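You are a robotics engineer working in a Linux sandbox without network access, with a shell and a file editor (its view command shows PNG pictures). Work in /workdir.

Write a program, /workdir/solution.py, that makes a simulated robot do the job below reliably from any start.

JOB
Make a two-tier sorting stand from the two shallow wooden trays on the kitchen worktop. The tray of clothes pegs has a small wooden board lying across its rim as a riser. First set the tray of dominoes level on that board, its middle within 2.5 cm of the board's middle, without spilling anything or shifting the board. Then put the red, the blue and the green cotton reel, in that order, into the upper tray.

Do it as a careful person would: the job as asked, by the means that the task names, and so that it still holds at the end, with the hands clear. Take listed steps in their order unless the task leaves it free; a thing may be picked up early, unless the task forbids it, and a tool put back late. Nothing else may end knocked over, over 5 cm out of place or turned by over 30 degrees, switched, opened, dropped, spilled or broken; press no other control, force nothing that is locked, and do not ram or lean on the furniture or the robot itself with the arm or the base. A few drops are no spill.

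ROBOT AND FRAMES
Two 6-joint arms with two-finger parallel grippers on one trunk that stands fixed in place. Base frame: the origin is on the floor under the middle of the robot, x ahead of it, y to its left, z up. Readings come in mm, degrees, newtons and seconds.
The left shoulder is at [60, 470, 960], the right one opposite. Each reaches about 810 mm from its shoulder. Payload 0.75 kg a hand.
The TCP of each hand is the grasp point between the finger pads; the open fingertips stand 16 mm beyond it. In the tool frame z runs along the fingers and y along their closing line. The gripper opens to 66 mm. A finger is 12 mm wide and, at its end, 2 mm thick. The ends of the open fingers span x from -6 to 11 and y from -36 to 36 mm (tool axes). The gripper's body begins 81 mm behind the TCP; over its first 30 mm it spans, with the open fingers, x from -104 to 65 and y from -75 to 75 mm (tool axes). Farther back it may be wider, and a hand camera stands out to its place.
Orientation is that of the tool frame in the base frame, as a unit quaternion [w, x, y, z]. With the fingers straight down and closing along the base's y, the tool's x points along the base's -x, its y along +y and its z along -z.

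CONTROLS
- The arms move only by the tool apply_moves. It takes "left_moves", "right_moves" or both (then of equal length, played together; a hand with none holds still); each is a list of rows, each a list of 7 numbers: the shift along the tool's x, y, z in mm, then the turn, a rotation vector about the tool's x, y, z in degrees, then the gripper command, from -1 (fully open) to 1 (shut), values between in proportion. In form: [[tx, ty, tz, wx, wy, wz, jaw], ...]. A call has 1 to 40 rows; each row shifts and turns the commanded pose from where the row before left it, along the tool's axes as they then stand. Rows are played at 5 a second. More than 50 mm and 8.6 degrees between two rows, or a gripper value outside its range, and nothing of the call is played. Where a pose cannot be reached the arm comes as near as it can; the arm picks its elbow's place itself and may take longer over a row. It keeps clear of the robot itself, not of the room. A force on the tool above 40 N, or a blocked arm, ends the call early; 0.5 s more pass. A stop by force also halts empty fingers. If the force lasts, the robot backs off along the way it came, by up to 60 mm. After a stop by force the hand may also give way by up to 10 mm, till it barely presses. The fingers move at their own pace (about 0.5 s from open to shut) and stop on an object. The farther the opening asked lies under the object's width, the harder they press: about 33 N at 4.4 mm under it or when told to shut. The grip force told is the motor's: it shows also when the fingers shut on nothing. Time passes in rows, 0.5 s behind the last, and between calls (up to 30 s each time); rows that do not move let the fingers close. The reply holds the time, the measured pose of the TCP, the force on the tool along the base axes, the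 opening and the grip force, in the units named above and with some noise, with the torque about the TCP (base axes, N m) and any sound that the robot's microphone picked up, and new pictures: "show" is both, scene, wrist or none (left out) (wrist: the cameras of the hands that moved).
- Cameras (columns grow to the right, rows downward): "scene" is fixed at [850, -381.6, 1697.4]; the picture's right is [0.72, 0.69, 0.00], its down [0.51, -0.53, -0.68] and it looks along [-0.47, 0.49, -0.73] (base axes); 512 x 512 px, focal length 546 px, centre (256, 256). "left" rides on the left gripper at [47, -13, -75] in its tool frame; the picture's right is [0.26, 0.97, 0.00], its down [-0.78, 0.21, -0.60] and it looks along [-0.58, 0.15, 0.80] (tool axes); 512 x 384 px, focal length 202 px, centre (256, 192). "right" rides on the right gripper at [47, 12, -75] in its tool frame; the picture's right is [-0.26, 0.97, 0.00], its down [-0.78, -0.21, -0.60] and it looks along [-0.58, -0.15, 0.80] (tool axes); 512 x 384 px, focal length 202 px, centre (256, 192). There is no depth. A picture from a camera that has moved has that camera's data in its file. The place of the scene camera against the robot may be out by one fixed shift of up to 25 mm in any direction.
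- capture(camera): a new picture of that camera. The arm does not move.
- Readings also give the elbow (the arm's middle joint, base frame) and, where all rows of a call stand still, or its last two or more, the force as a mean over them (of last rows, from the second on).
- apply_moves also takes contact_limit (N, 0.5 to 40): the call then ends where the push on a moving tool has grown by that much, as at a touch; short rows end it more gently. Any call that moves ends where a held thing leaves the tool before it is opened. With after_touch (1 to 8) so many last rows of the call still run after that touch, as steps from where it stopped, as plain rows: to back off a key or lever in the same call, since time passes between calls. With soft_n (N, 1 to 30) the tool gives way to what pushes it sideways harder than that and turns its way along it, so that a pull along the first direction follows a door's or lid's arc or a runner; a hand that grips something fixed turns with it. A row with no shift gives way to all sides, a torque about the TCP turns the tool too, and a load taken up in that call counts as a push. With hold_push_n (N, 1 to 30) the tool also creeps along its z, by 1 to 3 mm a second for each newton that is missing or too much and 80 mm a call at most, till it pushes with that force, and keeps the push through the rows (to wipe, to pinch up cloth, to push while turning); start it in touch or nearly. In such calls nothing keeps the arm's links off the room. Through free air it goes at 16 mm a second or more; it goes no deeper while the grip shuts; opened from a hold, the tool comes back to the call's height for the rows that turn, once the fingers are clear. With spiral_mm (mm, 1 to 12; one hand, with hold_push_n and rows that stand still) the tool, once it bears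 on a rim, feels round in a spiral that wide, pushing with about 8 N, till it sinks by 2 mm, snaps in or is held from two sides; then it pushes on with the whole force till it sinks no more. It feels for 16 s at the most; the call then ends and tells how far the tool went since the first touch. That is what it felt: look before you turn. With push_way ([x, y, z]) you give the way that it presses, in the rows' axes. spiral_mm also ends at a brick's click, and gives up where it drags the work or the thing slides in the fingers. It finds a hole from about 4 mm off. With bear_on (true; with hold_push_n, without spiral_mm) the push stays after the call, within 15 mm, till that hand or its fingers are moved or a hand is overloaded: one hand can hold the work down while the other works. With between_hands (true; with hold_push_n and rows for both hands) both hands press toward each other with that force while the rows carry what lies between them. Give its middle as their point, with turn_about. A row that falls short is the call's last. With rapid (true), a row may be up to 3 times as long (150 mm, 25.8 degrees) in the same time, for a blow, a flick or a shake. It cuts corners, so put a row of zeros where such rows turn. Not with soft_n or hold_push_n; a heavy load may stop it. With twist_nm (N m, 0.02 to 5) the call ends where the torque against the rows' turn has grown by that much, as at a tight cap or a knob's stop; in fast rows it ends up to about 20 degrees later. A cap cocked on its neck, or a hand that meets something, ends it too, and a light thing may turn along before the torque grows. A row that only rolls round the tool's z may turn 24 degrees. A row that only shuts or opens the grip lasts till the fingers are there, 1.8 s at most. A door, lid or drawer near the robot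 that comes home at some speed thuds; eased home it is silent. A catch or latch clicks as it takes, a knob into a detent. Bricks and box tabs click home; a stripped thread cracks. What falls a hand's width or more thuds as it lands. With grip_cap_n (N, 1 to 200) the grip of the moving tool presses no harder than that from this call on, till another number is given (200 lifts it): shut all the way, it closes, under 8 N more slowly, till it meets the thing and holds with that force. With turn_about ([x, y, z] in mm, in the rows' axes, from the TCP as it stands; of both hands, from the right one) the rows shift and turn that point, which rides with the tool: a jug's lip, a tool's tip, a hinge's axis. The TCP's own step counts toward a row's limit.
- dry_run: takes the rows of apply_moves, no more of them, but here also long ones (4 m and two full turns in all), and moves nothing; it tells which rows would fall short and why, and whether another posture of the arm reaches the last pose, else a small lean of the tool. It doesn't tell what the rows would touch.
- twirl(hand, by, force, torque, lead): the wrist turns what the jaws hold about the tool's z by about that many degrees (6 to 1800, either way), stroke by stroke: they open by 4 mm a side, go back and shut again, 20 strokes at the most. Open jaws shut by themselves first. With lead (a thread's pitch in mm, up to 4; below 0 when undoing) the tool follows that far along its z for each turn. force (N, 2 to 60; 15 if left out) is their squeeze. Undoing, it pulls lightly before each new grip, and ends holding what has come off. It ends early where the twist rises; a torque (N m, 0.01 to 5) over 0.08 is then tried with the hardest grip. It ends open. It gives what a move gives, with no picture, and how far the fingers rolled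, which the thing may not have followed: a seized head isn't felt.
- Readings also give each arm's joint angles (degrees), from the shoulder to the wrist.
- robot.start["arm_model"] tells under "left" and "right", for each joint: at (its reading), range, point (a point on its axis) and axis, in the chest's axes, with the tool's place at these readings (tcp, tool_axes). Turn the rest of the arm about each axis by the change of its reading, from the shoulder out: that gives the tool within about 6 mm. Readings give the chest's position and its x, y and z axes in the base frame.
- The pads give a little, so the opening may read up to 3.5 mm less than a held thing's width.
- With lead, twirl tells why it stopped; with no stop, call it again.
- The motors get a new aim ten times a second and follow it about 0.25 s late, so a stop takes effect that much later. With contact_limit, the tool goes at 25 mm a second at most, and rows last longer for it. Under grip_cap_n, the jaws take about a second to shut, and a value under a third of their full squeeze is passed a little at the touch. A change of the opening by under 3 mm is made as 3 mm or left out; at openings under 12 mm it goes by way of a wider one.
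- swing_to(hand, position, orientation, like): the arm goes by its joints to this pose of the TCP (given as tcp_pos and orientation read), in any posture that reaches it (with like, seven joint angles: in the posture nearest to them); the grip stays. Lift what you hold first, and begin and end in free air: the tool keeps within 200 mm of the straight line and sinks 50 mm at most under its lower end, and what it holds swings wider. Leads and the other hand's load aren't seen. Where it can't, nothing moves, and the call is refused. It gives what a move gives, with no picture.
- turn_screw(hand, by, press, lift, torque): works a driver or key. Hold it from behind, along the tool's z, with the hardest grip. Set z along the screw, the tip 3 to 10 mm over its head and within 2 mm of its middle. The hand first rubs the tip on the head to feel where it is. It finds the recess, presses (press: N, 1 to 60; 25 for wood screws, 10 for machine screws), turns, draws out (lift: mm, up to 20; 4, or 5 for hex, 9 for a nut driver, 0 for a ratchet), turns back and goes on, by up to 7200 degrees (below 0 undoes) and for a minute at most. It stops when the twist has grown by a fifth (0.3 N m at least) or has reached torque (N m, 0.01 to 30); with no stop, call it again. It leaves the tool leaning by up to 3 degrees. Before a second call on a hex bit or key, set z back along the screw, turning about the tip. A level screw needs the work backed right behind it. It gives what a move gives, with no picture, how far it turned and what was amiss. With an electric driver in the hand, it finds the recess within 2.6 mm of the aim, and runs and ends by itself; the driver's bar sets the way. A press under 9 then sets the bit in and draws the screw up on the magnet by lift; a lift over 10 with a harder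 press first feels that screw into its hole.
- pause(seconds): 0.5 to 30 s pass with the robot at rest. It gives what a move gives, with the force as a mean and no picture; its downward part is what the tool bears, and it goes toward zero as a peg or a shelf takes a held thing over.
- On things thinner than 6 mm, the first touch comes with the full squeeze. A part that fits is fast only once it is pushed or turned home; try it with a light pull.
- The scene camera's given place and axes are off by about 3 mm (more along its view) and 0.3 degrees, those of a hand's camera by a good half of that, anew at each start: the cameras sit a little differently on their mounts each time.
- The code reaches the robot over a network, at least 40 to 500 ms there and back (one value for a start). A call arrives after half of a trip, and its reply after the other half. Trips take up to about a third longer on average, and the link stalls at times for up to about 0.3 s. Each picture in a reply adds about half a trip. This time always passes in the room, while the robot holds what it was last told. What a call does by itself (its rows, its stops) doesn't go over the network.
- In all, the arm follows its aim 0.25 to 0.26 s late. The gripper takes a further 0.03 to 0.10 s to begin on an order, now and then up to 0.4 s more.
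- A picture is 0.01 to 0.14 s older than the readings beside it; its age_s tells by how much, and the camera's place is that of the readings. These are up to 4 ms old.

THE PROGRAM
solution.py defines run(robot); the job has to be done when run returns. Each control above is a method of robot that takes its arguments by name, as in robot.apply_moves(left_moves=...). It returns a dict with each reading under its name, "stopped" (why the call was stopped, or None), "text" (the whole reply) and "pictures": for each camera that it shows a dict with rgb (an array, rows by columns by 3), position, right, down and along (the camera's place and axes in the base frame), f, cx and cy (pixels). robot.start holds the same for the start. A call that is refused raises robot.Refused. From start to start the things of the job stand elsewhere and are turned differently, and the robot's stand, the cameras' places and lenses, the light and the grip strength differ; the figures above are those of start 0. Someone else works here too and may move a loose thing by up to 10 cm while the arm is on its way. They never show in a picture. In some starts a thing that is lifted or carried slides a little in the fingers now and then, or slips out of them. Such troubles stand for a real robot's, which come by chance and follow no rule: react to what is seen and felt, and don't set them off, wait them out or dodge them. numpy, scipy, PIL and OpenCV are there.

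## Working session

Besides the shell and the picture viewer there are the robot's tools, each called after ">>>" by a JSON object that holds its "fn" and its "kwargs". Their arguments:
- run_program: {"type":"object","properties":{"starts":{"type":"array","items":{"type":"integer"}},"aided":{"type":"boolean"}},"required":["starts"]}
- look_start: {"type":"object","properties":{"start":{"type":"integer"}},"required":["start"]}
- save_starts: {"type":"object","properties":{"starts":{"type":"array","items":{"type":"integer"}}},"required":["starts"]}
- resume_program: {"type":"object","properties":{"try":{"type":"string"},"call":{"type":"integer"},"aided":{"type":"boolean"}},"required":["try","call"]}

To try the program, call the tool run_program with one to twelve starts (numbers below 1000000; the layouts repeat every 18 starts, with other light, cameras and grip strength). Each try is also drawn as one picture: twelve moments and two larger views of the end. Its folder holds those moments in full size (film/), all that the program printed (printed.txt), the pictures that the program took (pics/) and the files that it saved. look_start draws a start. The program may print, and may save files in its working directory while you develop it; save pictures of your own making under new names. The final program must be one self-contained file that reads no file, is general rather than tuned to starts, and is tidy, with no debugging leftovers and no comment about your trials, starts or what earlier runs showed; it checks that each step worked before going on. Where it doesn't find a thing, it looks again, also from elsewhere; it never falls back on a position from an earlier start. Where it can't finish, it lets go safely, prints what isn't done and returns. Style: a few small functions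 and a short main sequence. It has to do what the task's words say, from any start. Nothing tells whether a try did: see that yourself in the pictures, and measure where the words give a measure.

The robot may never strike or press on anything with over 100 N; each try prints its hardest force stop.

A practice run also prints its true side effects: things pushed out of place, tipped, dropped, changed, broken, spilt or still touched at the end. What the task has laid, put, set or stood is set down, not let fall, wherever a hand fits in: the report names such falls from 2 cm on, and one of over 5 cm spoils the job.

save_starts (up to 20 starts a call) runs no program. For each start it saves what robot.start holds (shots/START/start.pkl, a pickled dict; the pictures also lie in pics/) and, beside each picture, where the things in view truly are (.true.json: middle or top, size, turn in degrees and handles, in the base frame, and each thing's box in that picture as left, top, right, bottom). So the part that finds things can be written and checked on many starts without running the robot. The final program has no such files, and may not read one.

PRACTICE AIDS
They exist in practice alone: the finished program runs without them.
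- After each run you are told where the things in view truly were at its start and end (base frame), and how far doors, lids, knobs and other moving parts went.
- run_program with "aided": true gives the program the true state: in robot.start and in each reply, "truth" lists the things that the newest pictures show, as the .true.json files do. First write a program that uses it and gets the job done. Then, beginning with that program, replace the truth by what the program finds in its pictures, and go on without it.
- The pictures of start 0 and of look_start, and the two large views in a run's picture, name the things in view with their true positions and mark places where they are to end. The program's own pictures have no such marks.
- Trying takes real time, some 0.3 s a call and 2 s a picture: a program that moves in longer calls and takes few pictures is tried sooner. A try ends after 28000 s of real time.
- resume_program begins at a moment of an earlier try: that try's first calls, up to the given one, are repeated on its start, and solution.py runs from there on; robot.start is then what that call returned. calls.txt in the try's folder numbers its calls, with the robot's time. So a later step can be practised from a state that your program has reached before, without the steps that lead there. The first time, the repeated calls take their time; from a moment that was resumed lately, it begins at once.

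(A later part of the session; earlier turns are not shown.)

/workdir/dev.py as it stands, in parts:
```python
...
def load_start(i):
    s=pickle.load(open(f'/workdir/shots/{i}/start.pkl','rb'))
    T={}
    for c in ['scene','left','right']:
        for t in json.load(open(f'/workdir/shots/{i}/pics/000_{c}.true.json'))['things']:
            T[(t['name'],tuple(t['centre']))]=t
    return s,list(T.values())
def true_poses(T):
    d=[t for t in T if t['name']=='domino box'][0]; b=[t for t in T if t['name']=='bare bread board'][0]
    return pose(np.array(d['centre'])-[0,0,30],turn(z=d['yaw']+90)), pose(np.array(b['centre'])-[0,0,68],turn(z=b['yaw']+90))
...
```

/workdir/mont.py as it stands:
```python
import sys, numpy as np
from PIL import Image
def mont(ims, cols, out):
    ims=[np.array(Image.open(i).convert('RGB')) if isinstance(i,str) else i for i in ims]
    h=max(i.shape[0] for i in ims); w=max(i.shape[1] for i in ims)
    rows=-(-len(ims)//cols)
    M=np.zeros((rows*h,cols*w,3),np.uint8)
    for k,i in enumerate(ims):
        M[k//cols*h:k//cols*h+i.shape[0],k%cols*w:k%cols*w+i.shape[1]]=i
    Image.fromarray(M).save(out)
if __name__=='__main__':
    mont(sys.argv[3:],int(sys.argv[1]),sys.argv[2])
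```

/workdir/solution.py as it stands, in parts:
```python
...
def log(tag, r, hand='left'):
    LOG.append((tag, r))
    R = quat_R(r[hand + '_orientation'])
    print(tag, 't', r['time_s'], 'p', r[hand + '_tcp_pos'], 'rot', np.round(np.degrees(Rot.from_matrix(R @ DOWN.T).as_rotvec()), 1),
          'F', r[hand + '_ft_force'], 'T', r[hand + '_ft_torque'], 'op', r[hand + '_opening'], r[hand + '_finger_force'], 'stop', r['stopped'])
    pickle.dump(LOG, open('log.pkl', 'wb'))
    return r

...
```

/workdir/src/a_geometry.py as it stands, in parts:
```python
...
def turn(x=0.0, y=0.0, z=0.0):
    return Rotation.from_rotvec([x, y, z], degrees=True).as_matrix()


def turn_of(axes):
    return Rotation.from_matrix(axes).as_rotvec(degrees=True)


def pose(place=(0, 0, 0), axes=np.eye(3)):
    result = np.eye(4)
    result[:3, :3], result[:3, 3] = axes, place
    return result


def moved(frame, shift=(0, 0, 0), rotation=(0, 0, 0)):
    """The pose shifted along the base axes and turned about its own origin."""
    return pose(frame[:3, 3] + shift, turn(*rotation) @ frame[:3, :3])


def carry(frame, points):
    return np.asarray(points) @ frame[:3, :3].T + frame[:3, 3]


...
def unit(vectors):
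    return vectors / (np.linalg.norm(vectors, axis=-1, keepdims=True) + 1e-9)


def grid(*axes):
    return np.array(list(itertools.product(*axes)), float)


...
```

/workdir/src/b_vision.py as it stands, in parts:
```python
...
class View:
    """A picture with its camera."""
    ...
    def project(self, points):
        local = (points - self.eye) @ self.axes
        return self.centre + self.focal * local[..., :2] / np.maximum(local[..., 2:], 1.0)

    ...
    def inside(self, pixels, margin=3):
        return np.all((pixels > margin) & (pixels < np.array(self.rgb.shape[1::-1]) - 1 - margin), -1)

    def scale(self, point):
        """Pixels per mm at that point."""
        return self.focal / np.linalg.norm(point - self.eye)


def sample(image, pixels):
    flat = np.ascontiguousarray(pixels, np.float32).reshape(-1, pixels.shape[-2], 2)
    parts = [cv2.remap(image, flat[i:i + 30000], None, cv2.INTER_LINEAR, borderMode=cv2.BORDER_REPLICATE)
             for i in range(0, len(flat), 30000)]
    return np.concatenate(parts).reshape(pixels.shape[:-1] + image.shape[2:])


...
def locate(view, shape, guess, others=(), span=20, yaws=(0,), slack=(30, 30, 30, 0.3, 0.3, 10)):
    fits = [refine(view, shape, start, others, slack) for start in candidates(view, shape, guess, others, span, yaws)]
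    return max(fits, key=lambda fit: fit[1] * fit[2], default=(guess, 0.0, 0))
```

View /workdir/dbg/a.png

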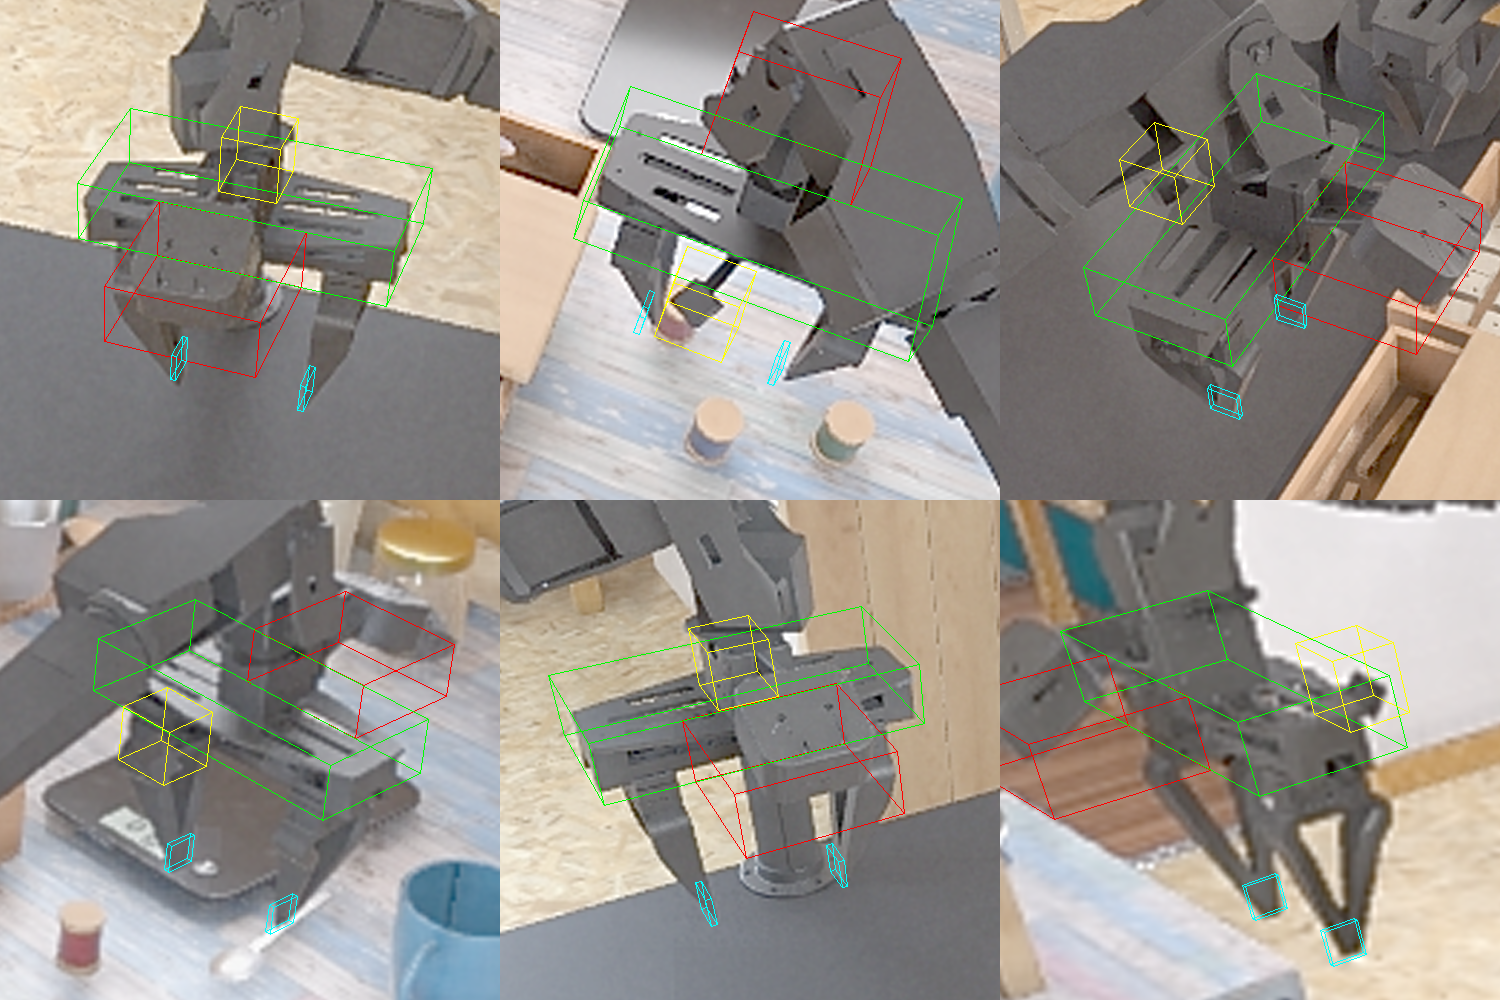

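```bash
cd /workdir; cat > src/d_arm.py <<'EOF'

# ---------------------------------------------------------------- arms

DOWN = np.diag([-1.0, 1.0, -1.0])
WIDE = 66.0
SHOULDERS = {'left': np.array([60.0, 470.0, 960.0]), 'right': np.array([60.0, -470.0, 960.0])}
WRIST_BACK, WRIST_REACH = 200.0, 590.0


def leaning(heading, lean):
    """Tool axes with the fingers down, but leaning toward that heading, and closing across it."""
    return turn(z=heading) @ turn(y=-lean) @ DOWN


class Arm:
    """One arm. Its moves are steered by its readings, and its readings are put right by what its camera sees."""

    def __init__(self, robot, side):
        self.robot, self.side = robot, side
        self.skew = np.eye(3)
        self.width = WIDE
        self.note(robot.start)
        self.aim = self.read

    def note(self, reply):
        w, x, y, z = reply[self.side + '_orientation']
        self.read = pose(reply[self.side + '_tcp_pos'], Rotation.from_quat([x, y, z, w]).as_matrix())
        self.opening = reply[self.side + '_opening']
        self.joints = reply[self.side + '_joint angles']
        self.stopped = reply['stopped']

    @property
    def tool(self):
        return self.read @ pose(axes=self.skew)

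    def stretch(self, goal):
        return np.linalg.norm(carry(goal, [0, 0, -WRIST_BACK]) - SHOULDERS[self.side])

    def play(self, rows, **options):
        jaw = 1 - 2 * self.width / WIDE
        rows = [[*map(float, row), float(jaw)] for row in rows]
        self.note(self.robot.apply_moves(**{self.side + '_moves': rows}, **options))

    def fingers(self, width, **options):
        self.width = width
        self.play(np.zeros((3, 6)), **options)

    def glide(self, shift, rotation=(0, 0, 0), speed=150, **options):
        """Shifts and turns the commanded pose in base axes, easing in and out. False where it was stopped."""
        count = int(np.clip(np.ceil(5 * max(np.linalg.norm(shift), 6 * np.linalg.norm(rotation)) / speed), 2, 39))
        shares = np.linspace(0, 1, count + 1)
        path = [moved(self.aim, np.multiply(shift, s), np.multiply(rotation, s)) for s in shares ** 2 * (3 - 2 * shares)]
        steps = [np.linalg.inv(a) @ b for a, b in zip(path, path[1:])]
        self.play([[*step[:3, 3], *turn_of(step[:3, :3])] for step in steps], **options)
        self.aim = pose(self.read[:3, 3], path[-1][:3, :3]) if self.stopped else path[-1]
        return not self.stopped

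    def miss(self, goal):
        return goal[:3, 3] - self.tool[:3, 3], turn_of(goal[:3, :3] @ self.tool[:3, :3].T)

    def go(self, goal, within=6.0, **options):
        """Goes to the pose and makes up for what the soft joints leave of the way. False where it was stopped."""
        for _ in range(4):
            if not self.glide(*self.miss(goal), **options):
                return False
            if np.linalg.norm(self.miss(goal)[0]) < within:
                break
        return True

    def swing(self, goal):
        x, y, z, w = Rotation.from_matrix(goal[:3, :3]).as_quat()
        self.note(self.robot.swing_to(hand=self.side, position=goal[:3, 3].tolist(), orientation=[w, x, y, z],
                                      like=self.joints))
        self.aim = self.read if self.stopped else goal

EOF
cat > spy.py <<'EOF'

import pickle
np.set_printoptions(precision=1, suppress=True, linewidth=220)

class Spy:
    """Development wrapper: logs each call with the truth."""
    def __init__(self, robot):
        self._r, self.start, self.Refused, self.n, self.truth, self.log = robot, robot.start, robot.Refused, 0, {}, []
        self._truth(robot.start)
    def _truth(self, r):
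        tr = r.get('truth') or []
        for name in {t['name'] for t in tr}:
            self.truth[name] = [t for t in tr if t['name'] == name]
    def tray(self):
        t = self.truth.get('domino box')
        return '' if not t else 'TRAY %s yaw %s tilt %s' % (t[0]['centre'], t[0]['yaw'] + 90, t[0]['tilt'])
    def __getattr__(self, name):
        def call(**kw):
            r = getattr(self._r, name)(**kw)
            self.n += 1
            self._truth(r)
            self.log.append((self.n, name, {k: v for k, v in kw.items() if not k.endswith('moves')}, {k: v for k, v in r.items() if k not in ('pictures', 'text')}))
            side = kw.get('hand') or ('left' if 'left_moves' in kw else 'right' if 'right_moves' in kw else None)
            if side and side + '_tcp_pos' in r:
                w, x, y, z = r[side + '_orientation']
                R = Rotation.from_quat([x, y, z, w]).as_matrix()
                extra = self.tray() if side == 'left' else ''
                print('   #%d %.0fs %s' % (self.n, r['time_s'], side[0]), np.array(r[side + '_tcp_pos']), 'z', np.round(R[:, 2] * 57.3).astype(int), 'F', np.round(r[side + '_ft_force']).astype(int),
                      'op', r[side + '_opening'], r[side + '_finger_force'], r['stopped'] or '', r.get('sound', '') or '', extra)
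                known = ('time_s', 'left', 'right', 'chest')
                for line in r['text'].split('\n'):
                    if not line.startswith(known): print('      TEXT', line)
            else:
                print('   #%d %s' % (self.n, name), kw.get('camera', ''))
            pickle.dump(self.log, open('log.pkl', 'wb'))
            return r
        return call
EOF
cat src/a_*.py src/b_*.py src/d_*.py spy.py > solution.py; cat >> solution.py <<'EOF'

def run(robot):
    robot = Spy(robot)
    L = Arm(robot, 'left')
    L.swing(pose([300, 400, 1160], DOWN))
    for wall, lean, depth in [('near', 20, 15), ('near', 20, 23), ('near', 30, 23), ('left', 20, 23), ('left', 30, 23)]:
        robot.capture(camera='scene')
        t = robot.truth['domino box'][0]
        D = pose(np.array(t['centre']) - [0, 0, 30], turn(z=t['yaw'] + 90))
        G = D @ (pose([-116.5, 0, 60 - depth], leaning(-90, lean)) if wall == 'near' else pose([-8, 96.5, 60 - depth], leaning(0, lean)))
        print('=====', wall, lean, depth)
        L.width = 40
        L.go(moved(G, [0, 0, 150]))
        print(L.joints)
        if lean == 20 and depth == 23: robot.capture(camera='left')
        L.go(moved(G, [0, 0, 55]), within=3)
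        if not L.go(G, within=2, speed=60): 
            L.go(moved(G, [0, 0, 150])); continue
        print(L.joints)
        L.fingers(0)
        L.go(moved(G, [0, 0, 50]), within=4, speed=40)
        robot.capture(camera='scene')
        if depth == 23 and lean == 20: robot.capture(camera='left')
        L.go(G, within=2, speed=40)
        L.fingers(40)
        L.go(moved(G, [0, 0, 150]))
EOF
```

```text
(no output)
```

>>> {"fn": "run_program", "kwargs": {"starts": [3,8], "aided": true}}

```text
start 3: the program ran to its end; ended at 106 s after 85 calls; force stops 0; side effects: none; picture: runs/003_start3/film.png
truly, at the start (base frame, mm): domino box middle [356.0, 290.0, 935.0], turned -90.0 degrees; bare bread board middle [370.0, -30.0, 973.0], turned -90.0 degrees; cotton reel middle [421.0, -305.0, 924.0], turned 73.0 degrees; cotton reel middle [408.0, -217.0, 924.0], turned 57.0 degrees; cotton reel middle [340.0, -236.0, 924.0], turned 65.0 degrees; clothes peg middle [264.0, 12.0, 916.0], turned -95.0 degrees; clothes peg middle [292.0, 12.0, 916.0], turned -85.0 degrees; clothes peg middle [319.0, 13.0, 916.0], turned -96.0 degrees; clothes peg middle [290.0, -75.0, 916.0], turned -86.0 degrees; clothes peg middle [319.0, -75.0, 916.0], turned -94.0 degrees; clothes peg middle [264.0, -73.0, 916.0], turned -86.0 degrees; 0-4 domino middle [265.0, 235.0, 914.0], turned -90.0 degrees; 1-4 domino middle [299.0, 234.0, 914.0], turned -90.0 degrees; 2-5 domino middle [335.0, 233.0, 914.0], turned -90.0 degrees; peg box middle [370.0, -30.0, 935.0], turned -90.0 degrees; 4-4 domino middle [371.0, 234.0, 914.0], turned -90.0 degrees
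truly, at the end (base frame, mm): domino box middle [368.0, 299.0, 935.0], turned -79.0 degrees; bare bread board middle [370.0, -30.0, 973.0], turned -90.0 degrees; cotton reel middle [421.0, -305.0, 924.0], turned 73.0 degrees; cotton reel middle [408.0, -217.0, 924.0], turned 57.0 degrees; cotton reel middle [340.0, -236.0, 924.0], turned 65.0 degrees; 1-6 domino middle [339.0, 353.0, 914.0], turned -78.0 degrees; 3-3 domino middle [374.0, 358.0, 914.0], turned -79.0 degrees; 0-6 domino middle [308.0, 347.0, 914.0], turned -79.0 degrees; 4-6 domino middle [411.0, 368.0, 914.0], turned -80.0 degrees; 0-0 domino middle [271.0, 339.0, 914.0], turned -80.0 degrees; 2-3 domino middle [350.0, 297.0, 914.0], turned -79.0 degrees; 3-5 domino middle [386.0, 304.0, 914.0], turned -78.0 degrees; 1-2 domino middle [318.0, 292.0, 914.0], turned -79.0 degrees; 5-6 domino middle [422.0, 312.0, 914.0], turned -80.0 degrees; 0-2 domino middle [281.0, 285.0, 914.0], turned -79.0 degrees; 2-5 domino middle [360.0, 242.0, 914.0], turned -80.0 degrees
57.0, 304.0, 962.0] yaw 8.0 tilt 6
   #63 78s l [338.3 396.  991.2] z [ 19   2 -54] F [  3  -1 -18] op 7.5 33.2   TRAY [361.0, 300.0, 979.0] yaw 8.0 tilt 5
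   #64 capture scene
   #65 capture left
   #66 81s l [339.1 396.2 958.9] z [ 22   1 -53] F [0 0 4] op 7.5 33.2   TRAY [362.0, 300.0, 949.0] yaw 9.0 tilt 5
   #67 82s l [339.6 397.3 942.7] z [ 20   2 -54] F [1 0 5] op 6.9 33.1   TRAY [363.0, 301.0, 937.0] yaw 9.0 tilt 1
   #68 84s l [339.2 397.7 942.2] z [ 20   2 -54] F [ 0  2 -2] op 39.9 0.1   TRAY [362.0, 301.0, 935.0] yaw 9.0 tilt 0
   #69 86s l [ 337.   397.2 1080.7] z [ 19   2 -54] F [  0   2 -10] op 39.9 0.0   TRAY [362.0, 301.0, 935.0] yaw 9.0 tilt 0
   #70 86s l [ 339.2  395.6 1095.2] z [ 20   2 -54] F [ -3   1 -10] op 39.9 0.1   TRAY [362.0, 301.0, 935.0] yaw 9.0 tilt 0
   #71 capture scene
===== left 30 23
   #72 88s l [ 342.   394.1 1097. ] z [ 28   4 -50] F [11 -3  8] op 39.9 0.0   TRAY [362.0, 301.0, 935.0] yaw 9.0 tilt 0
[26.2, -29.2, 0.0, 115.5, -17.6, 69.5, 37.6]
   #73 89s l [ 337.5  396.7 1005.2] z [ 30   4 -49] F [1 0 8] op 39.9 0.1   TRAY [362.0, 301.0, 935.0] yaw 9.0 tilt 0
   #74 90s l [338.8 395.3 995.5] z [ 28   5 -49] F [1 0 8] op 39.9 0.0   TRAY [362.0, 301.0, 935.0] yaw 9.0 tilt 0
   #75 92s l [339.  392.6 942.1] z [ 28   4 -50] F [-1 -2  8] op 39.9 0.0   TRAY [362.0, 301.0, 935.0] yaw 9.0 tilt 0
   #76 93s l [338.6 395.1 940.8] z [ 28   5 -50] F [ 5 -2  3] op 39.9 0.0   TRAY [362.0, 301.0, 935.0] yaw 9.0 tilt 0
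[26.8, -22.6, 0.0, 141.7, -27.7, 39.3, 53.7]
   #77 94s l [337.8 396.  940.5] z [ 28   5 -50] F [0 1 3] op 6.6 32.8   TRAY [363.0, 300.0, 935.0] yaw 9.0 tilt 0
   #78 96s l [333.4 398.1 973.5] z [ 26   6 -51] F [  3  -1 -18] op 7.5 33.1   TRAY [362.0, 303.0, 957.0] yaw 11.0 tilt 7
   #79 97s l [339.9 394.9 991.4] z [ 28   4 -50] F [  2  -2 -16] op 7.5 33.1   TRAY [370.0, 300.0, 979.0] yaw 12.0 tilt 5
   #80 capture scene
   #81 100s l [341.8 394.2 958.7] z [ 30   3 -48] F [0 1 5] op 7.5 33.1   TRAY [372.0, 299.0, 947.0] yaw 12.0 tilt 5
   #82 101s l [340.  395.1 943.4] z [ 29   4 -49] F [ 0 -1  8] op 6.9 33.1   TRAY [368.0, 299.0, 935.0] yaw 11.0 tilt 0
   #83 103s l [340.1 395.1 943.6] z [ 29   4 -49] F [ 0  3 -1] op 39.9 0.0   TRAY [368.0, 299.0, 935.0] yaw 11.0 tilt 0
   #84 104s l [ 341.   394.5 1079.9] z [ 27   5 -50] F [  2   1 -10] op 39.9 0.0   TRAY [368.0, 299.0, 935.0] yaw 11.0 tilt 0
   #85 106s l [ 339.6  393.7 1092.8] z [ 28   4 -50] F [  1  -2 -10] op 39.9 0.0   TRAY [368.0, 299.0, 935.0] yaw 11.0 tilt 0

start 8: the program ran to its end; ended at 104 s after 85 calls; force stops 0; side effects: none; picture: runs/003_start8/film.png
truly, at the start (base frame, mm): domino box middle [345.0, 393.0, 935.0], turned -90.0 degrees; bare bread board middle [370.0, 20.0, 973.0], turned -90.0 degrees; cotton reel middle [444.0, -171.0, 924.0], turned -65.0 degrees; cotton reel middle [398.0, -299.0, 924.0], turned -129.0 degrees; cotton reel middle [499.0, -158.0, 924.0], turned -140.0 degrees; clothes peg middle [264.0, 62.0, 916.0], turned -95.0 degrees; clothes peg middle [292.0, 62.0, 916.0], turned -85.0 degrees; clothes peg middle [264.0, -23.0, 916.0], turned -86.0 degrees; clothes peg middle [290.0, -25.0, 916.0], turned -86.0 degrees; clothes peg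 middle [319.0, 63.0, 916.0], turned -96.0 degrees; clothes peg middle [319.0, -25.0, 916.0], turned -94.0 degrees; peg box middle [370.0, 20.0, 935.0], turned -90.0 degrees; clothes peg middle [403.0, 65.0, 916.0], turned -92.0 degrees; clothes peg middle [403.0, -20.0, 916.0], turned -93.0 degrees; clothes peg middle [430.0, -21.0, 916.0], turned -94.0 degrees; clothes peg middle [434.0, 63.0, 916.0], turned -92.0 degrees
truly, at the end (base frame, mm): domino box middle [340.0, 385.0, 935.0], turned -94.0 degrees; bare bread board middle [370.0, 20.0, 973.0], turned -90.0 degrees; cotton reel middle [444.0, -171.0, 924.0], turned -65.0 degrees; cotton reel middle [398.0, -299.0, 924.0], turned -129.0 degrees; cotton reel middle [499.0, -158.0, 924.0], turned -140.0 degrees; 1-6 domino middle [327.0, 441.0, 914.0], turned -96.0 degrees; 3-3 domino middle [363.0, 438.0, 914.0], turned -95.0 degrees; 0-6 domino middle [296.0, 443.0, 914.0], turned -94.0 degrees; 4-6 domino middle [399.0, 436.0, 914.0], turned -93.0 degrees; 0-0 domino middle [257.0, 445.0, 914.0], turned -95.0 degrees; 2-3 domino middle [323.0, 384.0, 914.0], turned -95.0 degrees; 3-5 domino middle [361.0, 383.0, 914.0], turned -92.0 degrees; 1-2 domino middle [292.0, 386.0, 914.0], turned -94.0 degrees; 5-6 domino middle [397.0, 379.0, 914.0], turned -93.0 degrees; 0-2 domino middle [256.0, 390.0, 914.0], turned -93.0 degrees; 2-5 domino middle [318.0, 328.0, 914.0], turned -96.0 degrees
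54] F [3 0 7] op 7.0 21.7   TRAY [337.0, 386.0, 935.0] yaw -4.0 tilt 0
   #65 80s l [333.  483.  939.7] z [ 20  -1 -54] F [1 0 4] op 40.0 0.0   TRAY [337.0, 386.0, 935.0] yaw -4.0 tilt 0
   #66 82s l [ 335.3  483.3 1084.2] z [ 18  -1 -54] F [  0   1 -10] op 40.0 0.0   TRAY [337.0, 386.0, 935.0] yaw -4.0 tilt 0
   #67 82s l [ 333.   483.2 1090.7] z [ 19  -1 -54] F [ 2  0 -6] op 40.0 0.2   TRAY [337.0, 386.0, 935.0] yaw -4.0 tilt 0
   #68 capture scene
===== left 30 23
   #69 84s l [ 337.3  479.9 1096.6] z [ 29  -2 -49] F [11 -2  9] op 40.0 0.1   TRAY [337.0, 386.0, 935.0] yaw -4.0 tilt 0
[-5.6, -34.8, 0.0, 119.5, 5.3, 65.0, -10.3]
   #70 85s l [ 334.6  483.5 1002.9] z [ 30  -2 -49] F [ 0 -1  7] op 40.0 0.1   TRAY [337.0, 386.0, 935.0] yaw -4.0 tilt 0
   #71 86s l [334.5 482.9 995.4] z [ 29  -2 -50] F [-3 -1  3] op 40.0 0.0   TRAY [337.0, 386.0, 935.0] yaw -4.0 tilt 0
   #72 88s l [335.7 483.4 945.4] z [ 28  -2 -50] F [0 2 7] op 40.0 0.0   TRAY [337.0, 386.0, 935.0] yaw -4.0 tilt 0
   #73 89s l [335.9 482.1 939.8] z [ 29  -2 -50] F [ 2 -1  8] op 40.0 0.0   TRAY [337.0, 386.0, 935.0] yaw -4.0 tilt 0
   #74 90s l [334.9 482.7 939.3] z [ 29  -2 -50] F [-2 -3  1] op 40.0 0.1   TRAY [337.0, 386.0, 935.0] yaw -4.0 tilt 0
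   #75 91s l [333.  482.6 938.5] z [ 28  -2 -50] F [-6  0 -8] op 40.0 0.0   TRAY [337.0, 386.0, 935.0] yaw -4.0 tilt 0
[-6.5, -28.0, 0.0, 145.8, 9.6, 33.9, -17.3]
   #76 93s l [332.6 483.2 938.4] z [ 28  -2 -50] F [-4  1 -2] op 7.0 22.1   TRAY [337.0, 385.0, 935.0] yaw -4.0 tilt 0
   #77 95s l [334.4 483.5 980.2] z [ 27  -2 -51] F [  3   0 -18] op 7.9 21.3   TRAY [337.0, 388.0, 959.0] yaw -4.0 tilt 11
   #78 96s l [337.8 482.3 992.4] z [ 28  -2 -50] F [  4   0 -18] op 7.9 22.2   TRAY [342.0, 387.0, 972.0] yaw -3.0 tilt 10
   #79 capture scene
   #80 98s l [336.7 482.8 957.5] z [ 31  -2 -48] F [ 0 -2  5] op 7.0 21.8   TRAY [341.0, 384.0, 945.0] yaw -4.0 tilt 5
   #81 99s l [336.7 482.4 944.5] z [ 29  -2 -49] F [0 0 8] op 6.8 21.9   TRAY [340.0, 384.0, 938.0] yaw -4.0 tilt 1
   #82 100s l [335.8 482.8 939.2] z [ 28  -2 -50] F [-6  2 -3] op 7.0 22.0   TRAY [340.0, 385.0, 935.0] yaw -4.0 tilt 0
   #83 101s l [335.8 482.7 939.2] z [ 28  -2 -50] F [-2 -2 -4] op 7.3 21.1   TRAY [340.0, 385.0, 935.0] yaw -4.0 tilt 0
   #84 102s l [335.3 482.5 938.9] z [ 28  -2 -50] F [ 0  0 -3] op 40.3 0.1   TRAY [340.0, 385.0, 935.0] yaw -4.0 tilt 0
   #85 104s l [ 337.5  483.5 1088.5] z [ 28  -2 -50] F [-3  1 -9] op 40.3 0.1   TRAY [340.0, 385.0, 935.0] yaw -4.0 tilt 0
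```

```bash
cd /workdir; for s in 3 8; do grep -E -B2 "capture (scene)|=====" runs/003_start$s/printed.txt | grep -E "=====|tilt [1-9]" | cut -c1-150;  grep -E "^\[|TEXT" runs/003_start$s/printed.txt | head -4; done
```

```text
===== near 20 15
   #9 14s l [237.1 292.6 986.1] z [ -2 -18 -54] F [  2  -2 -16] op 6.9 33.2   TRAY [350.0, 295.0, 954.0] yaw 1.0 tilt 9
   #10 16s l [239.8 290.8 998.9] z [  0 -19 -54] F [  1  -3 -17] op 6.9 33.1   TRAY [354.0, 292.0, 970.0] yaw 1.0 tilt 8
===== near 20 23
   #25 33s l [232.9 292.9 976.4] z [ -2 -18 -54] F [  2  -1 -18] op 4.2 32.8   TRAY [346.0, 300.0, 953.0] yaw 3.0 tilt 9
   #26 34s l [239.5 289.3 991.1] z [  0 -19 -54] F [  2   1 -16] op 4.2 33.1   TRAY [354.0, 296.0, 973.0] yaw 3.0 tilt 6
===== near 30 23
   #42 52s l [234.9 290.9 976.1] z [ -2 -28 -50] F [  2  -2 -17] op 5.1 33.1   TRAY [349.0, 296.0, 952.0] yaw 2.0 tilt 8
   #43 54s l [240.5 290.9 991.4] z [  1 -28 -50] F [  4  -2 -13] op 6.9 31.9   TRAY [353.0, 303.0, 962.0] yaw 6.0 tilt 10
===== left 20 23
   #62 78s l [334.5 400.4 977.8] z [ 18   3 -54] F [  2   0 -17] op 7.5 32.7   TRAY [357.0, 304.0, 962.0] yaw 8.0 tilt 6
   #63 78s l [338.3 396.  991.2] z [ 19   2 -54] F [  3  -1 -18] op 7.5 33.2   TRAY [361.0, 300.0, 979.0] yaw 8.0 tilt 5
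===== left 30 23
   #78 96s l [333.4 398.1 973.5] z [ 26   6 -51] F [  3  -1 -18] op 7.5 33.1   TRAY [362.0, 303.0, 957.0] yaw 11.0 tilt 7
   #79 97s l [339.9 394.9 991.4] z [ 28   4 -50] F [  2  -2 -16] op 7.5 33.1   TRAY [370.0, 300.0, 979.0] yaw 12.0 tilt 5
[30.7, -27.8, 0.0, 111.1, 17.9, 86.9, -58.3]
[31.9, -22.7, 0.0, 137.0, 20.3, 56.8, -68.1]
[32.9, -27.9, 0.0, 111.7, 16.1, 84.6, -56.3]
[32.6, -22.2, 0.0, 138.3, 20.8, 54.6, -67.3]
===== near 20 15
   #11 17s l [227.2 393.4 993.3] z [ -2 -19 -54] F [  3  -2 -16] op 5.3 21.9   TRAY [339.0, 395.0, 960.0] yaw 0.0 tilt 10
   #12 18s l [228.5 393.4 999.9] z [  0 -19 -54] F [  3   2 -14] op 5.3 22.3   TRAY [341.0, 394.0, 970.0] yaw 0.0 tilt 8
===== near 20 23
   #26 34s l [222.4 394.2 981.1] z [ -3 -20 -54] F [  4   2 -15] op 3.5 22.1   TRAY [334.0, 391.0, 955.0] yaw -2.0 tilt 10
   #27 34s l [225.5 394.9 990.7] z [ -1 -20 -54] F [  4   1 -16] op 5.1 21.8   TRAY [335.0, 391.0, 961.0] yaw -2.0 tilt 12
===== near 30 23
   #40 50s l [222.4 392.  983. ] z [ -3 -29 -50] F [  3   0 -15] op 3.5 21.6   TRAY [331.0, 387.0, 956.0] yaw -3.0 tilt 10
   #41 51s l [222.2 393.3 989.9] z [ -2 -28 -50] F [  3   0 -17] op 4.4 22.1   TRAY [329.0, 389.0, 959.0] yaw -3.0 tilt 12
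===== left 20 23
   #58 73s l [334.6 484.3 981.2] z [ 18  -1 -54] F [  2   2 -17] op 7.9 21.9   TRAY [337.0, 392.0, 957.0] yaw -4.0 tilt 11
   #59 74s l [333.2 481.8 992.5] z [ 20  -1 -54] F [  3   2 -17] op 7.9 22.0   TRAY [337.0, 389.0, 969.0] yaw -3.0 tilt 11
===== left 30 23
   #77 95s l [334.4 483.5 980.2] z [ 27  -2 -51] F [  3   0 -18] op 7.9 21.3   TRAY [337.0, 388.0, 959.0] yaw -4.0 tilt 11
   #78 96s l [337.8 482.3 992.4] z [ 28  -2 -50] F [  4   0 -18] op 7.9 22.2   TRAY [342.0, 387.0, 972.0] yaw -3.0 tilt 10
[1.1, -35.3, 0.0, 115.7, 21.2, 99.6, -85.0]
[3.1, -32.3, 0.0, 143.6, 21.4, 69.2, -94.5]
[2.8, -35.5, 0.0, 116.9, 19.9, 97.7, -85.1]
[2.6, -31.8, 0.0, 144.9, 21.6, 67.8, -96.7]
```

```bash
cd /workdir; cat > spy.py <<'EOF'

import pickle, builtins
np.set_printoptions(precision=1, suppress=True, linewidth=220)
TRACE = open('trace.txt', 'w')

def trace(*a):
    builtins.print(*a, file=TRACE, flush=True)

def print(*a):
    trace('>>', *a)
    builtins.print(*a)

class Spy:
    """Development wrapper: logs each call with the truth."""
    def __init__(self, robot):
        self._r, self.start, self.Refused, self.n, self.truth, self.log = robot, robot.start, robot.Refused, 0, {}, []
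        self._truth(robot.start)
    def _truth(self, r):
        tr = r.get('truth') or []
        for name in {t['name'] for t in tr}:
            self.truth[name] = [t for t in tr if t['name'] == name]
    def tray(self):
        t = self.truth.get('domino box')
        return '' if not t else 'TRAY %s yaw %d tilt %s' % (np.array(t[0]['centre']).astype(int), t[0]['yaw'] + 90, t[0]['tilt'])
    def reels(self):
        return ' '.join('%s%s' % (np.array(t['centre']).astype(int), 't%d' % t['tilt'] if t['tilt'] else '') for t in self.truth.get('cotton reel', []))
    def __getattr__(self, name):
        def call(**kw):
            r = getattr(self._r, name)(**kw)
            self.n += 1
            self._truth(r)
            self.log.append((self.n, name, {k: v for k, v in kw.items() if not k.endswith('moves')}, {k: v for k, v in r.items() if k not in ('pictures', 'text')}))
            side = kw.get('hand') or ('left' if 'left_moves' in kw else 'right' if 'right_moves' in kw else None)
            if side and side + '_tcp_pos' in r:
                w, x, y, z = r[side + '_orientation']
                R = Rotation.from_quat([x, y, z, w]).as_matrix()
                extra = self.tray() if side == 'left' else self.reels()
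                trace(' #%d %.0fs %s' % (self.n, r['time_s'], side[0]), np.round(r[side + '_tcp_pos']).astype(int), 'z', np.round(R[:, 2] * 57.3).astype(int), 'F', np.round(r[side + '_ft_force']).astype(int),
                      'op', r[side + '_opening'], round(r[side + '_finger_force']), r['stopped'] or '', extra)
                known = ('time_s', 'left', 'right', 'chest')
                for line in r['text'].split('\n'):
                    if not line.startswith(known): trace('      TEXT', line)
            else:
                trace(' #%d %s' % (self.n, name), kw.get('camera', ''), self.tray() if name == 'pause' else '')
            pickle.dump(self.log, open('log.pkl', 'wb'))
            return r
        return call
EOF
cat src/a_*.py src/b_*.py src/d_*.py spy.py > solution.py; cat >> solution.py <<'EOF'

def run(robot):
    robot = Spy(robot)
    L = Arm(robot, 'left')
    L.swing(pose([300, 400, 1160], DOWN))
    for lean, depth in [(20, 23), (0, 23), (20, 31), (30, 31), (20, 10)]:
        robot.capture(camera='scene')
        t = robot.truth['domino box'][0]
        D = pose(np.array(t['centre']) - [0, 0, 30], turn(z=t['yaw'] + 90))
        G = D @ pose([-8, 96.5, 60 - depth], leaning(0, lean))
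        trace('=====', lean, depth)
        L.width = 40
        L.go(moved(G, [0, 0, 100]))
        L.go(moved(G, [0, 0, 12]), within=2, speed=60)
        L.fingers(14)
        L.go(G, within=2, speed=60)
        L.fingers(0)
        L.go(moved(G, [0, 0, 70], [-9, 0, 0]), within=5, speed=40)
        robot.pause(seconds=15)
        L.go(moved(G, [0, -60, 70], [-9, 0, 0]), within=9, speed=60)
        L.go(moved(G, [0, 0, 70], [-9, 0, 0]), within=9, speed=60)
        robot.capture(camera='left')
        robot.capture(camera='scene')
        L.go(moved(G, [0, 0, 15], [-7, 0, 0]), within=3, speed=40)
        L.go(G, within=3, speed=40)
        L.fingers(14)
        L.go(moved(G, [0, 0, 100]))
EOF
```

```text
(no output)
```

>>> {"fn": "run_program", "kwargs": {"starts": [8], "aided": true}}

```text
start 8: the program ran to its end; ended at 215 s after 115 calls; force stops 0; side effects: none; picture: runs/004_start8/film.png
truly, at the start (base frame, mm): domino box middle [345.0, 393.0, 935.0], turned -90.0 degrees; bare bread board middle [370.0, 20.0, 973.0], turned -90.0 degrees; cotton reel middle [444.0, -171.0, 924.0], turned -65.0 degrees; cotton reel middle [398.0, -299.0, 924.0], turned -129.0 degrees; cotton reel middle [499.0, -158.0, 924.0], turned -140.0 degrees; clothes peg middle [264.0, 62.0, 916.0], turned -95.0 degrees; clothes peg middle [292.0, 62.0, 916.0], turned -85.0 degrees; clothes peg middle [264.0, -23.0, 916.0], turned -86.0 degrees; clothes peg middle [290.0, -25.0, 916.0], turned -86.0 degrees; clothes peg middle [319.0, 63.0, 916.0], turned -96.0 degrees; clothes peg middle [319.0, -25.0, 916.0], turned -94.0 degrees; peg box middle [370.0, 20.0, 935.0], turned -90.0 degrees; clothes peg middle [403.0, 65.0, 916.0], turned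 -92.0 degrees; clothes peg middle [403.0, -20.0, 916.0], turned -93.0 degrees; clothes peg middle [430.0, -21.0, 916.0], turned -94.0 degrees; clothes peg middle [434.0, 63.0, 916.0], turned -92.0 degrees
truly, at the end (base frame, mm): domino box middle [348.0, 399.0, 935.0], turned -93.0 degrees; bare bread board middle [370.0, 20.0, 973.0], turned -90.0 degrees; cotton reel middle [444.0, -171.0, 924.0], turned -65.0 degrees; cotton reel middle [398.0, -299.0, 924.0], turned -129.0 degrees; cotton reel middle [499.0, -158.0, 924.0], turned -140.0 degrees; 1-6 domino middle [330.0, 450.0, 914.0], turned -92.0 degrees; 3-3 domino middle [366.0, 449.0, 914.0], turned -93.0 degrees; 0-6 domino middle [295.0, 453.0, 914.0], turned -93.0 degrees; 4-6 domino middle [402.0, 449.0, 914.0], turned -93.0 degrees; 0-0 domino middle [259.0, 453.0, 914.0], turned -93.0 degrees; 2-3 domino middle [328.0, 396.0, 914.0], turned -92.0 degrees; 3-5 domino middle [365.0, 395.0, 914.0], turned -93.0 degrees; 1-2 domino middle [293.0, 398.0, 914.0], turned -93.0 degrees; 5-6 domino middle [400.0, 394.0, 914.0], turned -93.0 degrees; 0-2 domino middle [257.0, 401.0, 914.0], turned -93.0 degrees; 2-5 domino middle [325.0, 340.0, 914.0], turned -92.0 degrees
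```

```bash
cd /workdir; grep -E "=====|op [0-9]\.|pause|TEXT" runs/004_start8/trace.txt | cut -c1-130
```

```text
===== 20 23
 #9 11s l [337 489 943] z [ 20   0 -54] F [0 1 9] op 7.0 22  TRAY [345 395 935] yaw 0 tilt 0
 #10 14s l [333 491 994] z [ 16  -8 -54] F [  3  -2 -16] op 7.9 22  TRAY [338 396 980] yaw 0 tilt 3
 #11 15s l [ 337  490 1012] z [ 19  -8 -53] F [  2   2 -16] op 7.9 22  TRAY [344 395 998] yaw 1 tilt 3
 #12 pause  TRAY [ 346  395 1002] yaw 1 tilt 4
 #13 32s l [ 339  429 1018] z [ 20  -8 -53] F [14  2  0] op 7.9 22  TRAY [ 349  335 1005] yaw 1 tilt 5
 #14 34s l [ 338  489 1018] z [ 21  -8 -53] F [-2 -2 -4] op 7.9 21  TRAY [ 346  394 1004] yaw 2 tilt 5
 #17 36s l [336 490 961] z [ 20  -7 -53] F [0 2 5] op 7.9 22  TRAY [343 394 946] yaw 1 tilt 4
 #18 37s l [337 489 956] z [ 19  -7 -54] F [-4  1  2] op 7.7 22  TRAY [344 393 942] yaw 1 tilt 3
 #19 39s l [339 489 945] z [ 20  -1 -54] F [0 2 7] op 7.0 22  TRAY [347 394 936] yaw -1 tilt 0
 #20 40s l [339 489 943] z [ 20   0 -54] F [ 1  2 18] op 7.3 21  TRAY [347 395 935] yaw -1 tilt 0
===== 0 23
 #31 54s l [341 491 942] z [  0   0 -57] F [ 2 -1 10] op 7.3 21  TRAY [346 399 935] yaw -1 tilt 0
 #32 56s l [339 495 995] z [ -3  -8 -57] F [  2  -2 -16] op 8.1 22  TRAY [340 402 979] yaw -1 tilt 4
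 #33 57s l [ 340  492 1012] z [  0  -9 -57] F [  2   0 -16] op 8.1 22  TRAY [343 400 996] yaw -1 tilt 4
 #34 pause  TRAY [ 344  400 1000] yaw -1 tilt 4
 #35 74s l [ 344  433 1017] z [  1  -9 -57] F [16  1 -1] op 7.9 22  TRAY [ 349  341 1001] yaw -1 tilt 5
 #36 76s l [ 340  489 1015] z [  1  -9 -57] F [ 8  0 -6] op 7.9 22  TRAY [ 341  396 1000] yaw -1 tilt 4
 #39 79s l [340 493 964] z [  1  -7 -57] F [1 3 4] op 7.9 22  TRAY [342 400 947] yaw -2 tilt 5
 #40 80s l [339 492 956] z [  0  -7 -57] F [-3  1  0] op 7.7 22  TRAY [341 399 941] yaw -2 tilt 3
 #41 81s l [342 490 945] z [  0   0 -57] F [1 3 7] op 7.3 22  TRAY [344 399 936] yaw -3 tilt 0
 #42 82s l [342 490 944] z [  0   0 -57] F [ 9  1 18] op 7.5 22  TRAY [344 399 935] yaw -3 tilt 0
===== 20 31
 #56 99s l [341 496 933] z [ 20  -1 -54] F [ 1  1 10] op 7.3 22  TRAY [344 400 935] yaw -3 tilt 0
 #57 101s l [338 496 987] z [ 17  -9 -54] F [  3  -2 -17] op 7.9 22  TRAY [338 400 983] yaw -3 tilt 2
 #58 102s l [ 339  495 1003] z [ 19 -10 -53] F [  4  -1 -16] op 7.9 22  TRAY [ 341  399 1000] yaw -2 tilt 2
 #59 pause  TRAY [ 342  400 1005] yaw -2 tilt 3
 #60 120s l [ 344  437 1010] z [ 20  -9 -53] F [13  2 -3] op 7.9 22  TRAY [ 348  341 1007] yaw -1 tilt 5
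 #61 121s l [ 340  496 1011] z [ 21  -9 -52] F [-4 -3 -7] op 7.9 22  TRAY [ 341  400 1008] yaw -2 tilt 4
 #64 124s l [342 496 953] z [ 19  -8 -53] F [0 2 3] op 7.9 21  TRAY [343 399 949] yaw -2 tilt 3
 #65 124s l [341 496 948] z [ 20  -8 -53] F [1 1 3] op 7.7 22  TRAY [342 398 944] yaw -2 tilt 4
 #66 126s l [342 494 937] z [ 20  -1 -54] F [2 2 6] op 6.8 22  TRAY [345 398 937] yaw -3 tilt 1
 #67 127s l [342 495 934] z [ 20  -1 -54] F [-1 -4  7] op 7.0 22  TRAY [344 399 935] yaw -3 tilt 0
===== 30 31
 #82 144s l [340 495 932] z [ 28  -2 -50] F [1 3 0] op 7.0 22  TRAY [344 396 935] yaw -3 tilt 0
 #83 147s l [339 497 994] z [ 27  -9 -50] F [  3  -2 -17] op 7.7 22  TRAY [342 398 992] yaw -3 tilt 1
 #84 148s l [ 343  496 1004] z [ 28  -9 -49] F [  2   2 -16] op 7.7 22  TRAY [ 347  397 1004] yaw -2 tilt 1
 #85 pause  TRAY [ 348  397 1008] yaw -2 tilt 2
 #86 165s l [ 343  437 1010] z [ 29  -9 -49] F [14  1 -1] op 7.7 22  TRAY [ 351  340 1011] yaw -1 tilt 3
 #87 167s l [ 340  494 1008] z [ 30  -9 -48] F [-4 -4 -4] op 7.7 22  TRAY [ 345  395 1009] yaw -1 tilt 3
 #90 169s l [339 494 952] z [ 29  -8 -49] F [-1  1  5] op 7.7 22  TRAY [343 393 951] yaw -2 tilt 2
 #91 170s l [342 496 951] z [ 29  -8 -49] F [0 3 4] op 7.7 22  TRAY [345 395 949] yaw -2 tilt 3
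 #92 172s l [342 496 936] z [ 29  -2 -49] F [0 3 7] op 6.8 22  TRAY [347 397 937] yaw -3 tilt 1
===== 20 10
 #102 184s l [345 495 956] z [ 20  -1 -54] F [-3  0  6] op 7.0 22  TRAY [347 400 935] yaw -3 tilt 0
 #103 186s l [ 341  495 1009] z [ 17  -9 -54] F [  2  -2 -17] op 8.4 22  TRAY [341 401 978] yaw -2 tilt 4
 #104 188s l [ 344  494 1022] z [ 19 -10 -53] F [  2   0 -14] op 8.4 22  TRAY [346 400 992] yaw -2 tilt 4
 #105 pause  TRAY [348 401 997] yaw -2 tilt 5
 #106 205s l [ 347  438 1033] z [ 20  -9 -53] F [12  2 -2] op 8.6 22  TRAY [ 353  344 1003] yaw -1 tilt 6
 #107 206s l [ 342  494 1031] z [ 21  -9 -52] F [-2 -3 -5] op 8.6 22  TRAY [ 346  399 1001] yaw -1 tilt 6
 #110 209s l [344 494 975] z [ 20  -8 -53] F [1 1 4] op 8.1 22  TRAY [346 399 945] yaw -2 tilt 4
 #111 210s l [344 495 969] z [ 20  -8 -53] F [1 2 4] op 7.7 22  TRAY [347 399 941] yaw -2 tilt 3
 #112 212s l [345 494 957] z [ 20  -1 -54] F [ 0  2 13] op 7.0 22  TRAY [348 399 935] yaw -3 tilt 0
```

>>> {"fn": "save_starts", "kwargs": {"starts": [18,19,20,21,22,23,24,25,26,27,28,29,30,31,32,33,34,35,46,52]}}

```text
shots/18: start.pkl, pics/000_scene.true.json, pics/000_right.true.json, pics/000_left.true.json
shots/19: start.pkl, pics/000_scene.true.json, pics/000_right.true.json, pics/000_left.true.json
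shots/20: start.pkl, pics/000_scene.true.json, pics/000_right.true.json, pics/000_left.true.json
shots/21: start.pkl, pics/000_scene.true.json, pics/000_right.true.json, pics/000_left.true.json
shots/22: start.pkl, pics/000_scene.true.json, pics/000_right.true.json, pics/000_left.true.json
shots/23: start.pkl, pics/000_scene.true.json, pics/000_right.true.json, pics/000_left.true.json
shots/24: start.pkl, pics/000_scene.true.json, pics/000_right.true.json, pics/000_left.true.json
shots/25: start.pkl, pics/000_scene.true.json, pics/000_right.true.json, pics/000_left.true.json
shots/26: start.pkl, pics/000_scene.true.json, pics/000_right.true.json, pics/000_left.true.json
shots/27: start.pkl, pics/000_scene.true.json, pics/000_right.true.json, pics/000_left.true.json
shots/28: start.pkl, pics/000_scene.true.json, pics/000_right.true.json, pics/000_left.true.json
shots/29: start.pkl, pics/000_scene.true.json, pics/000_right.true.json, pics/000_left.true.json
shots/30: start.pkl, pics/000_scene.true.json, pics/000_right.true.json, pics/000_left.true.json
shots/31: start.pkl, pics/000_scene.true.json, pics/000_right.true.json, pics/000_left.true.json
shots/32: start.pkl, pics/000_scene.true.json, pics/000_right.true.json, pics/000_left.true.json
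shots/33: start.pkl, pics/000_scene.true.json, pics/000_right.true.json, pics/000_left.true.json
shots/34: start.pkl, pics/000_scene.true.json, pics/000_right.true.json, pics/000_left.true.json
shots/35: start.pkl, pics/000_scene.true.json, pics/000_right.true.json, pics/000_left.true.json
shots/46: start.pkl, pics/000_scene.true.json, pics/000_right.true.json, pics/000_left.true.json
shots/52: start.pkl, pics/000_scene.true.json, pics/000_right.true.json, pics/000_left.true.json
```

```bash
cd /workdir; cat > t4.py <<'EOF'
from dev import *
import os
ims=[]; rows=[]
for i in sorted(map(int,os.listdir('shots'))):
    s,T=load_start(i); D,B=true_poses(T)
    v=View(s['pictures']['scene'])
    d,q,n=locate(v,TRAY_SHAPE,D,[(BASE_SHAPE,B)],span=40)
    sh=(d-D)[:3,3]
    tab=v.project(grid(np.arange(300,560,5),np.arange(-400,-130,5),[905])+sh); tab=tab[v.inside(tab)]
    L=sample(v.logs,tab); L=L[L.max(1)>4.4]; m=np.median(L,0)
    for t in T:
        if t['name']!='cotton reel': continue
        c=np.array(t['centre'])+sh
        w=v.eye-c; w[2]=0; w=unit(w)
        top=sample(v.logs,v.project(c+[[0,0,19]]))[0]; body=sample(v.logs,v.project(c+13*w+[[0,0,-4]]))[0]
        rows.append((i,*m,*top,*body))
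        p=v.project(c); k=3.2/v.scale(c)*.5
        ims.append(cv2.warpAffine(v.rgb.astype(np.uint8),np.float32([[k,0,50-k*p[0]],[0,k,50-k*p[1]]]),(100,100),flags=cv2.INTER_CUBIC))
mont(ims,15,'dbg/a.png')
R=np.array(rows)
np.set_printoptions(precision=2)
def f(L): return np.stack([L[:,0]-L[:,1],L[:,1]-L[:,2],L.mean(1)],1)
print('table rg,gb,l',np.percentile(f(R[:,1:4]),[0,10,50,90,100],axis=0).T)
print('top',np.percentile(f(R[:,4:7]),[0,10,50,90,100],axis=0).T)
b=f(R[:,7:10])
for n,k in (('red',b[:,0]>.2),('blue',(b[:,0]<.2)&(b[:,1]<-.05)),('green',(b[:,0]<.2)&(b[:,1]>-.05))):
    print(n,k.sum(),np.percentile(b[k],[0,10,50,90,100],axis=0).T)
EOF
python3 t4.py
```

```text
table rg,gb,l [[-0.06 -0.03  0.    0.05  0.08]
 [-0.08 -0.04 -0.01  0.04  0.16]
 [ 4.89  4.98  5.1   5.24  5.42]]
top [[0.07 0.21 0.24 0.27 0.33]
 [0.01 0.23 0.29 0.32 0.36]
 [4.06 4.95 5.06 5.18 5.24]]
red 39 [[ 0.31  0.4   0.53  0.74  0.79]
 [-0.09 -0.03  0.03  0.11  0.49]
 [ 3.84  3.97  4.23  4.46  4.57]]
blue 35 [[-0.22 -0.13 -0.04  0.03  0.1 ]
 [-0.45 -0.31 -0.22 -0.12 -0.07]
 [ 3.83  3.97  4.23  4.47  4.69]]
green 40 [[-0.33 -0.25 -0.13 -0.02  0.1 ]
 [-0.05  0.13  0.21  0.29  0.36]
 [ 3.87  4.02  4.19  4.4   4.54]]
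```

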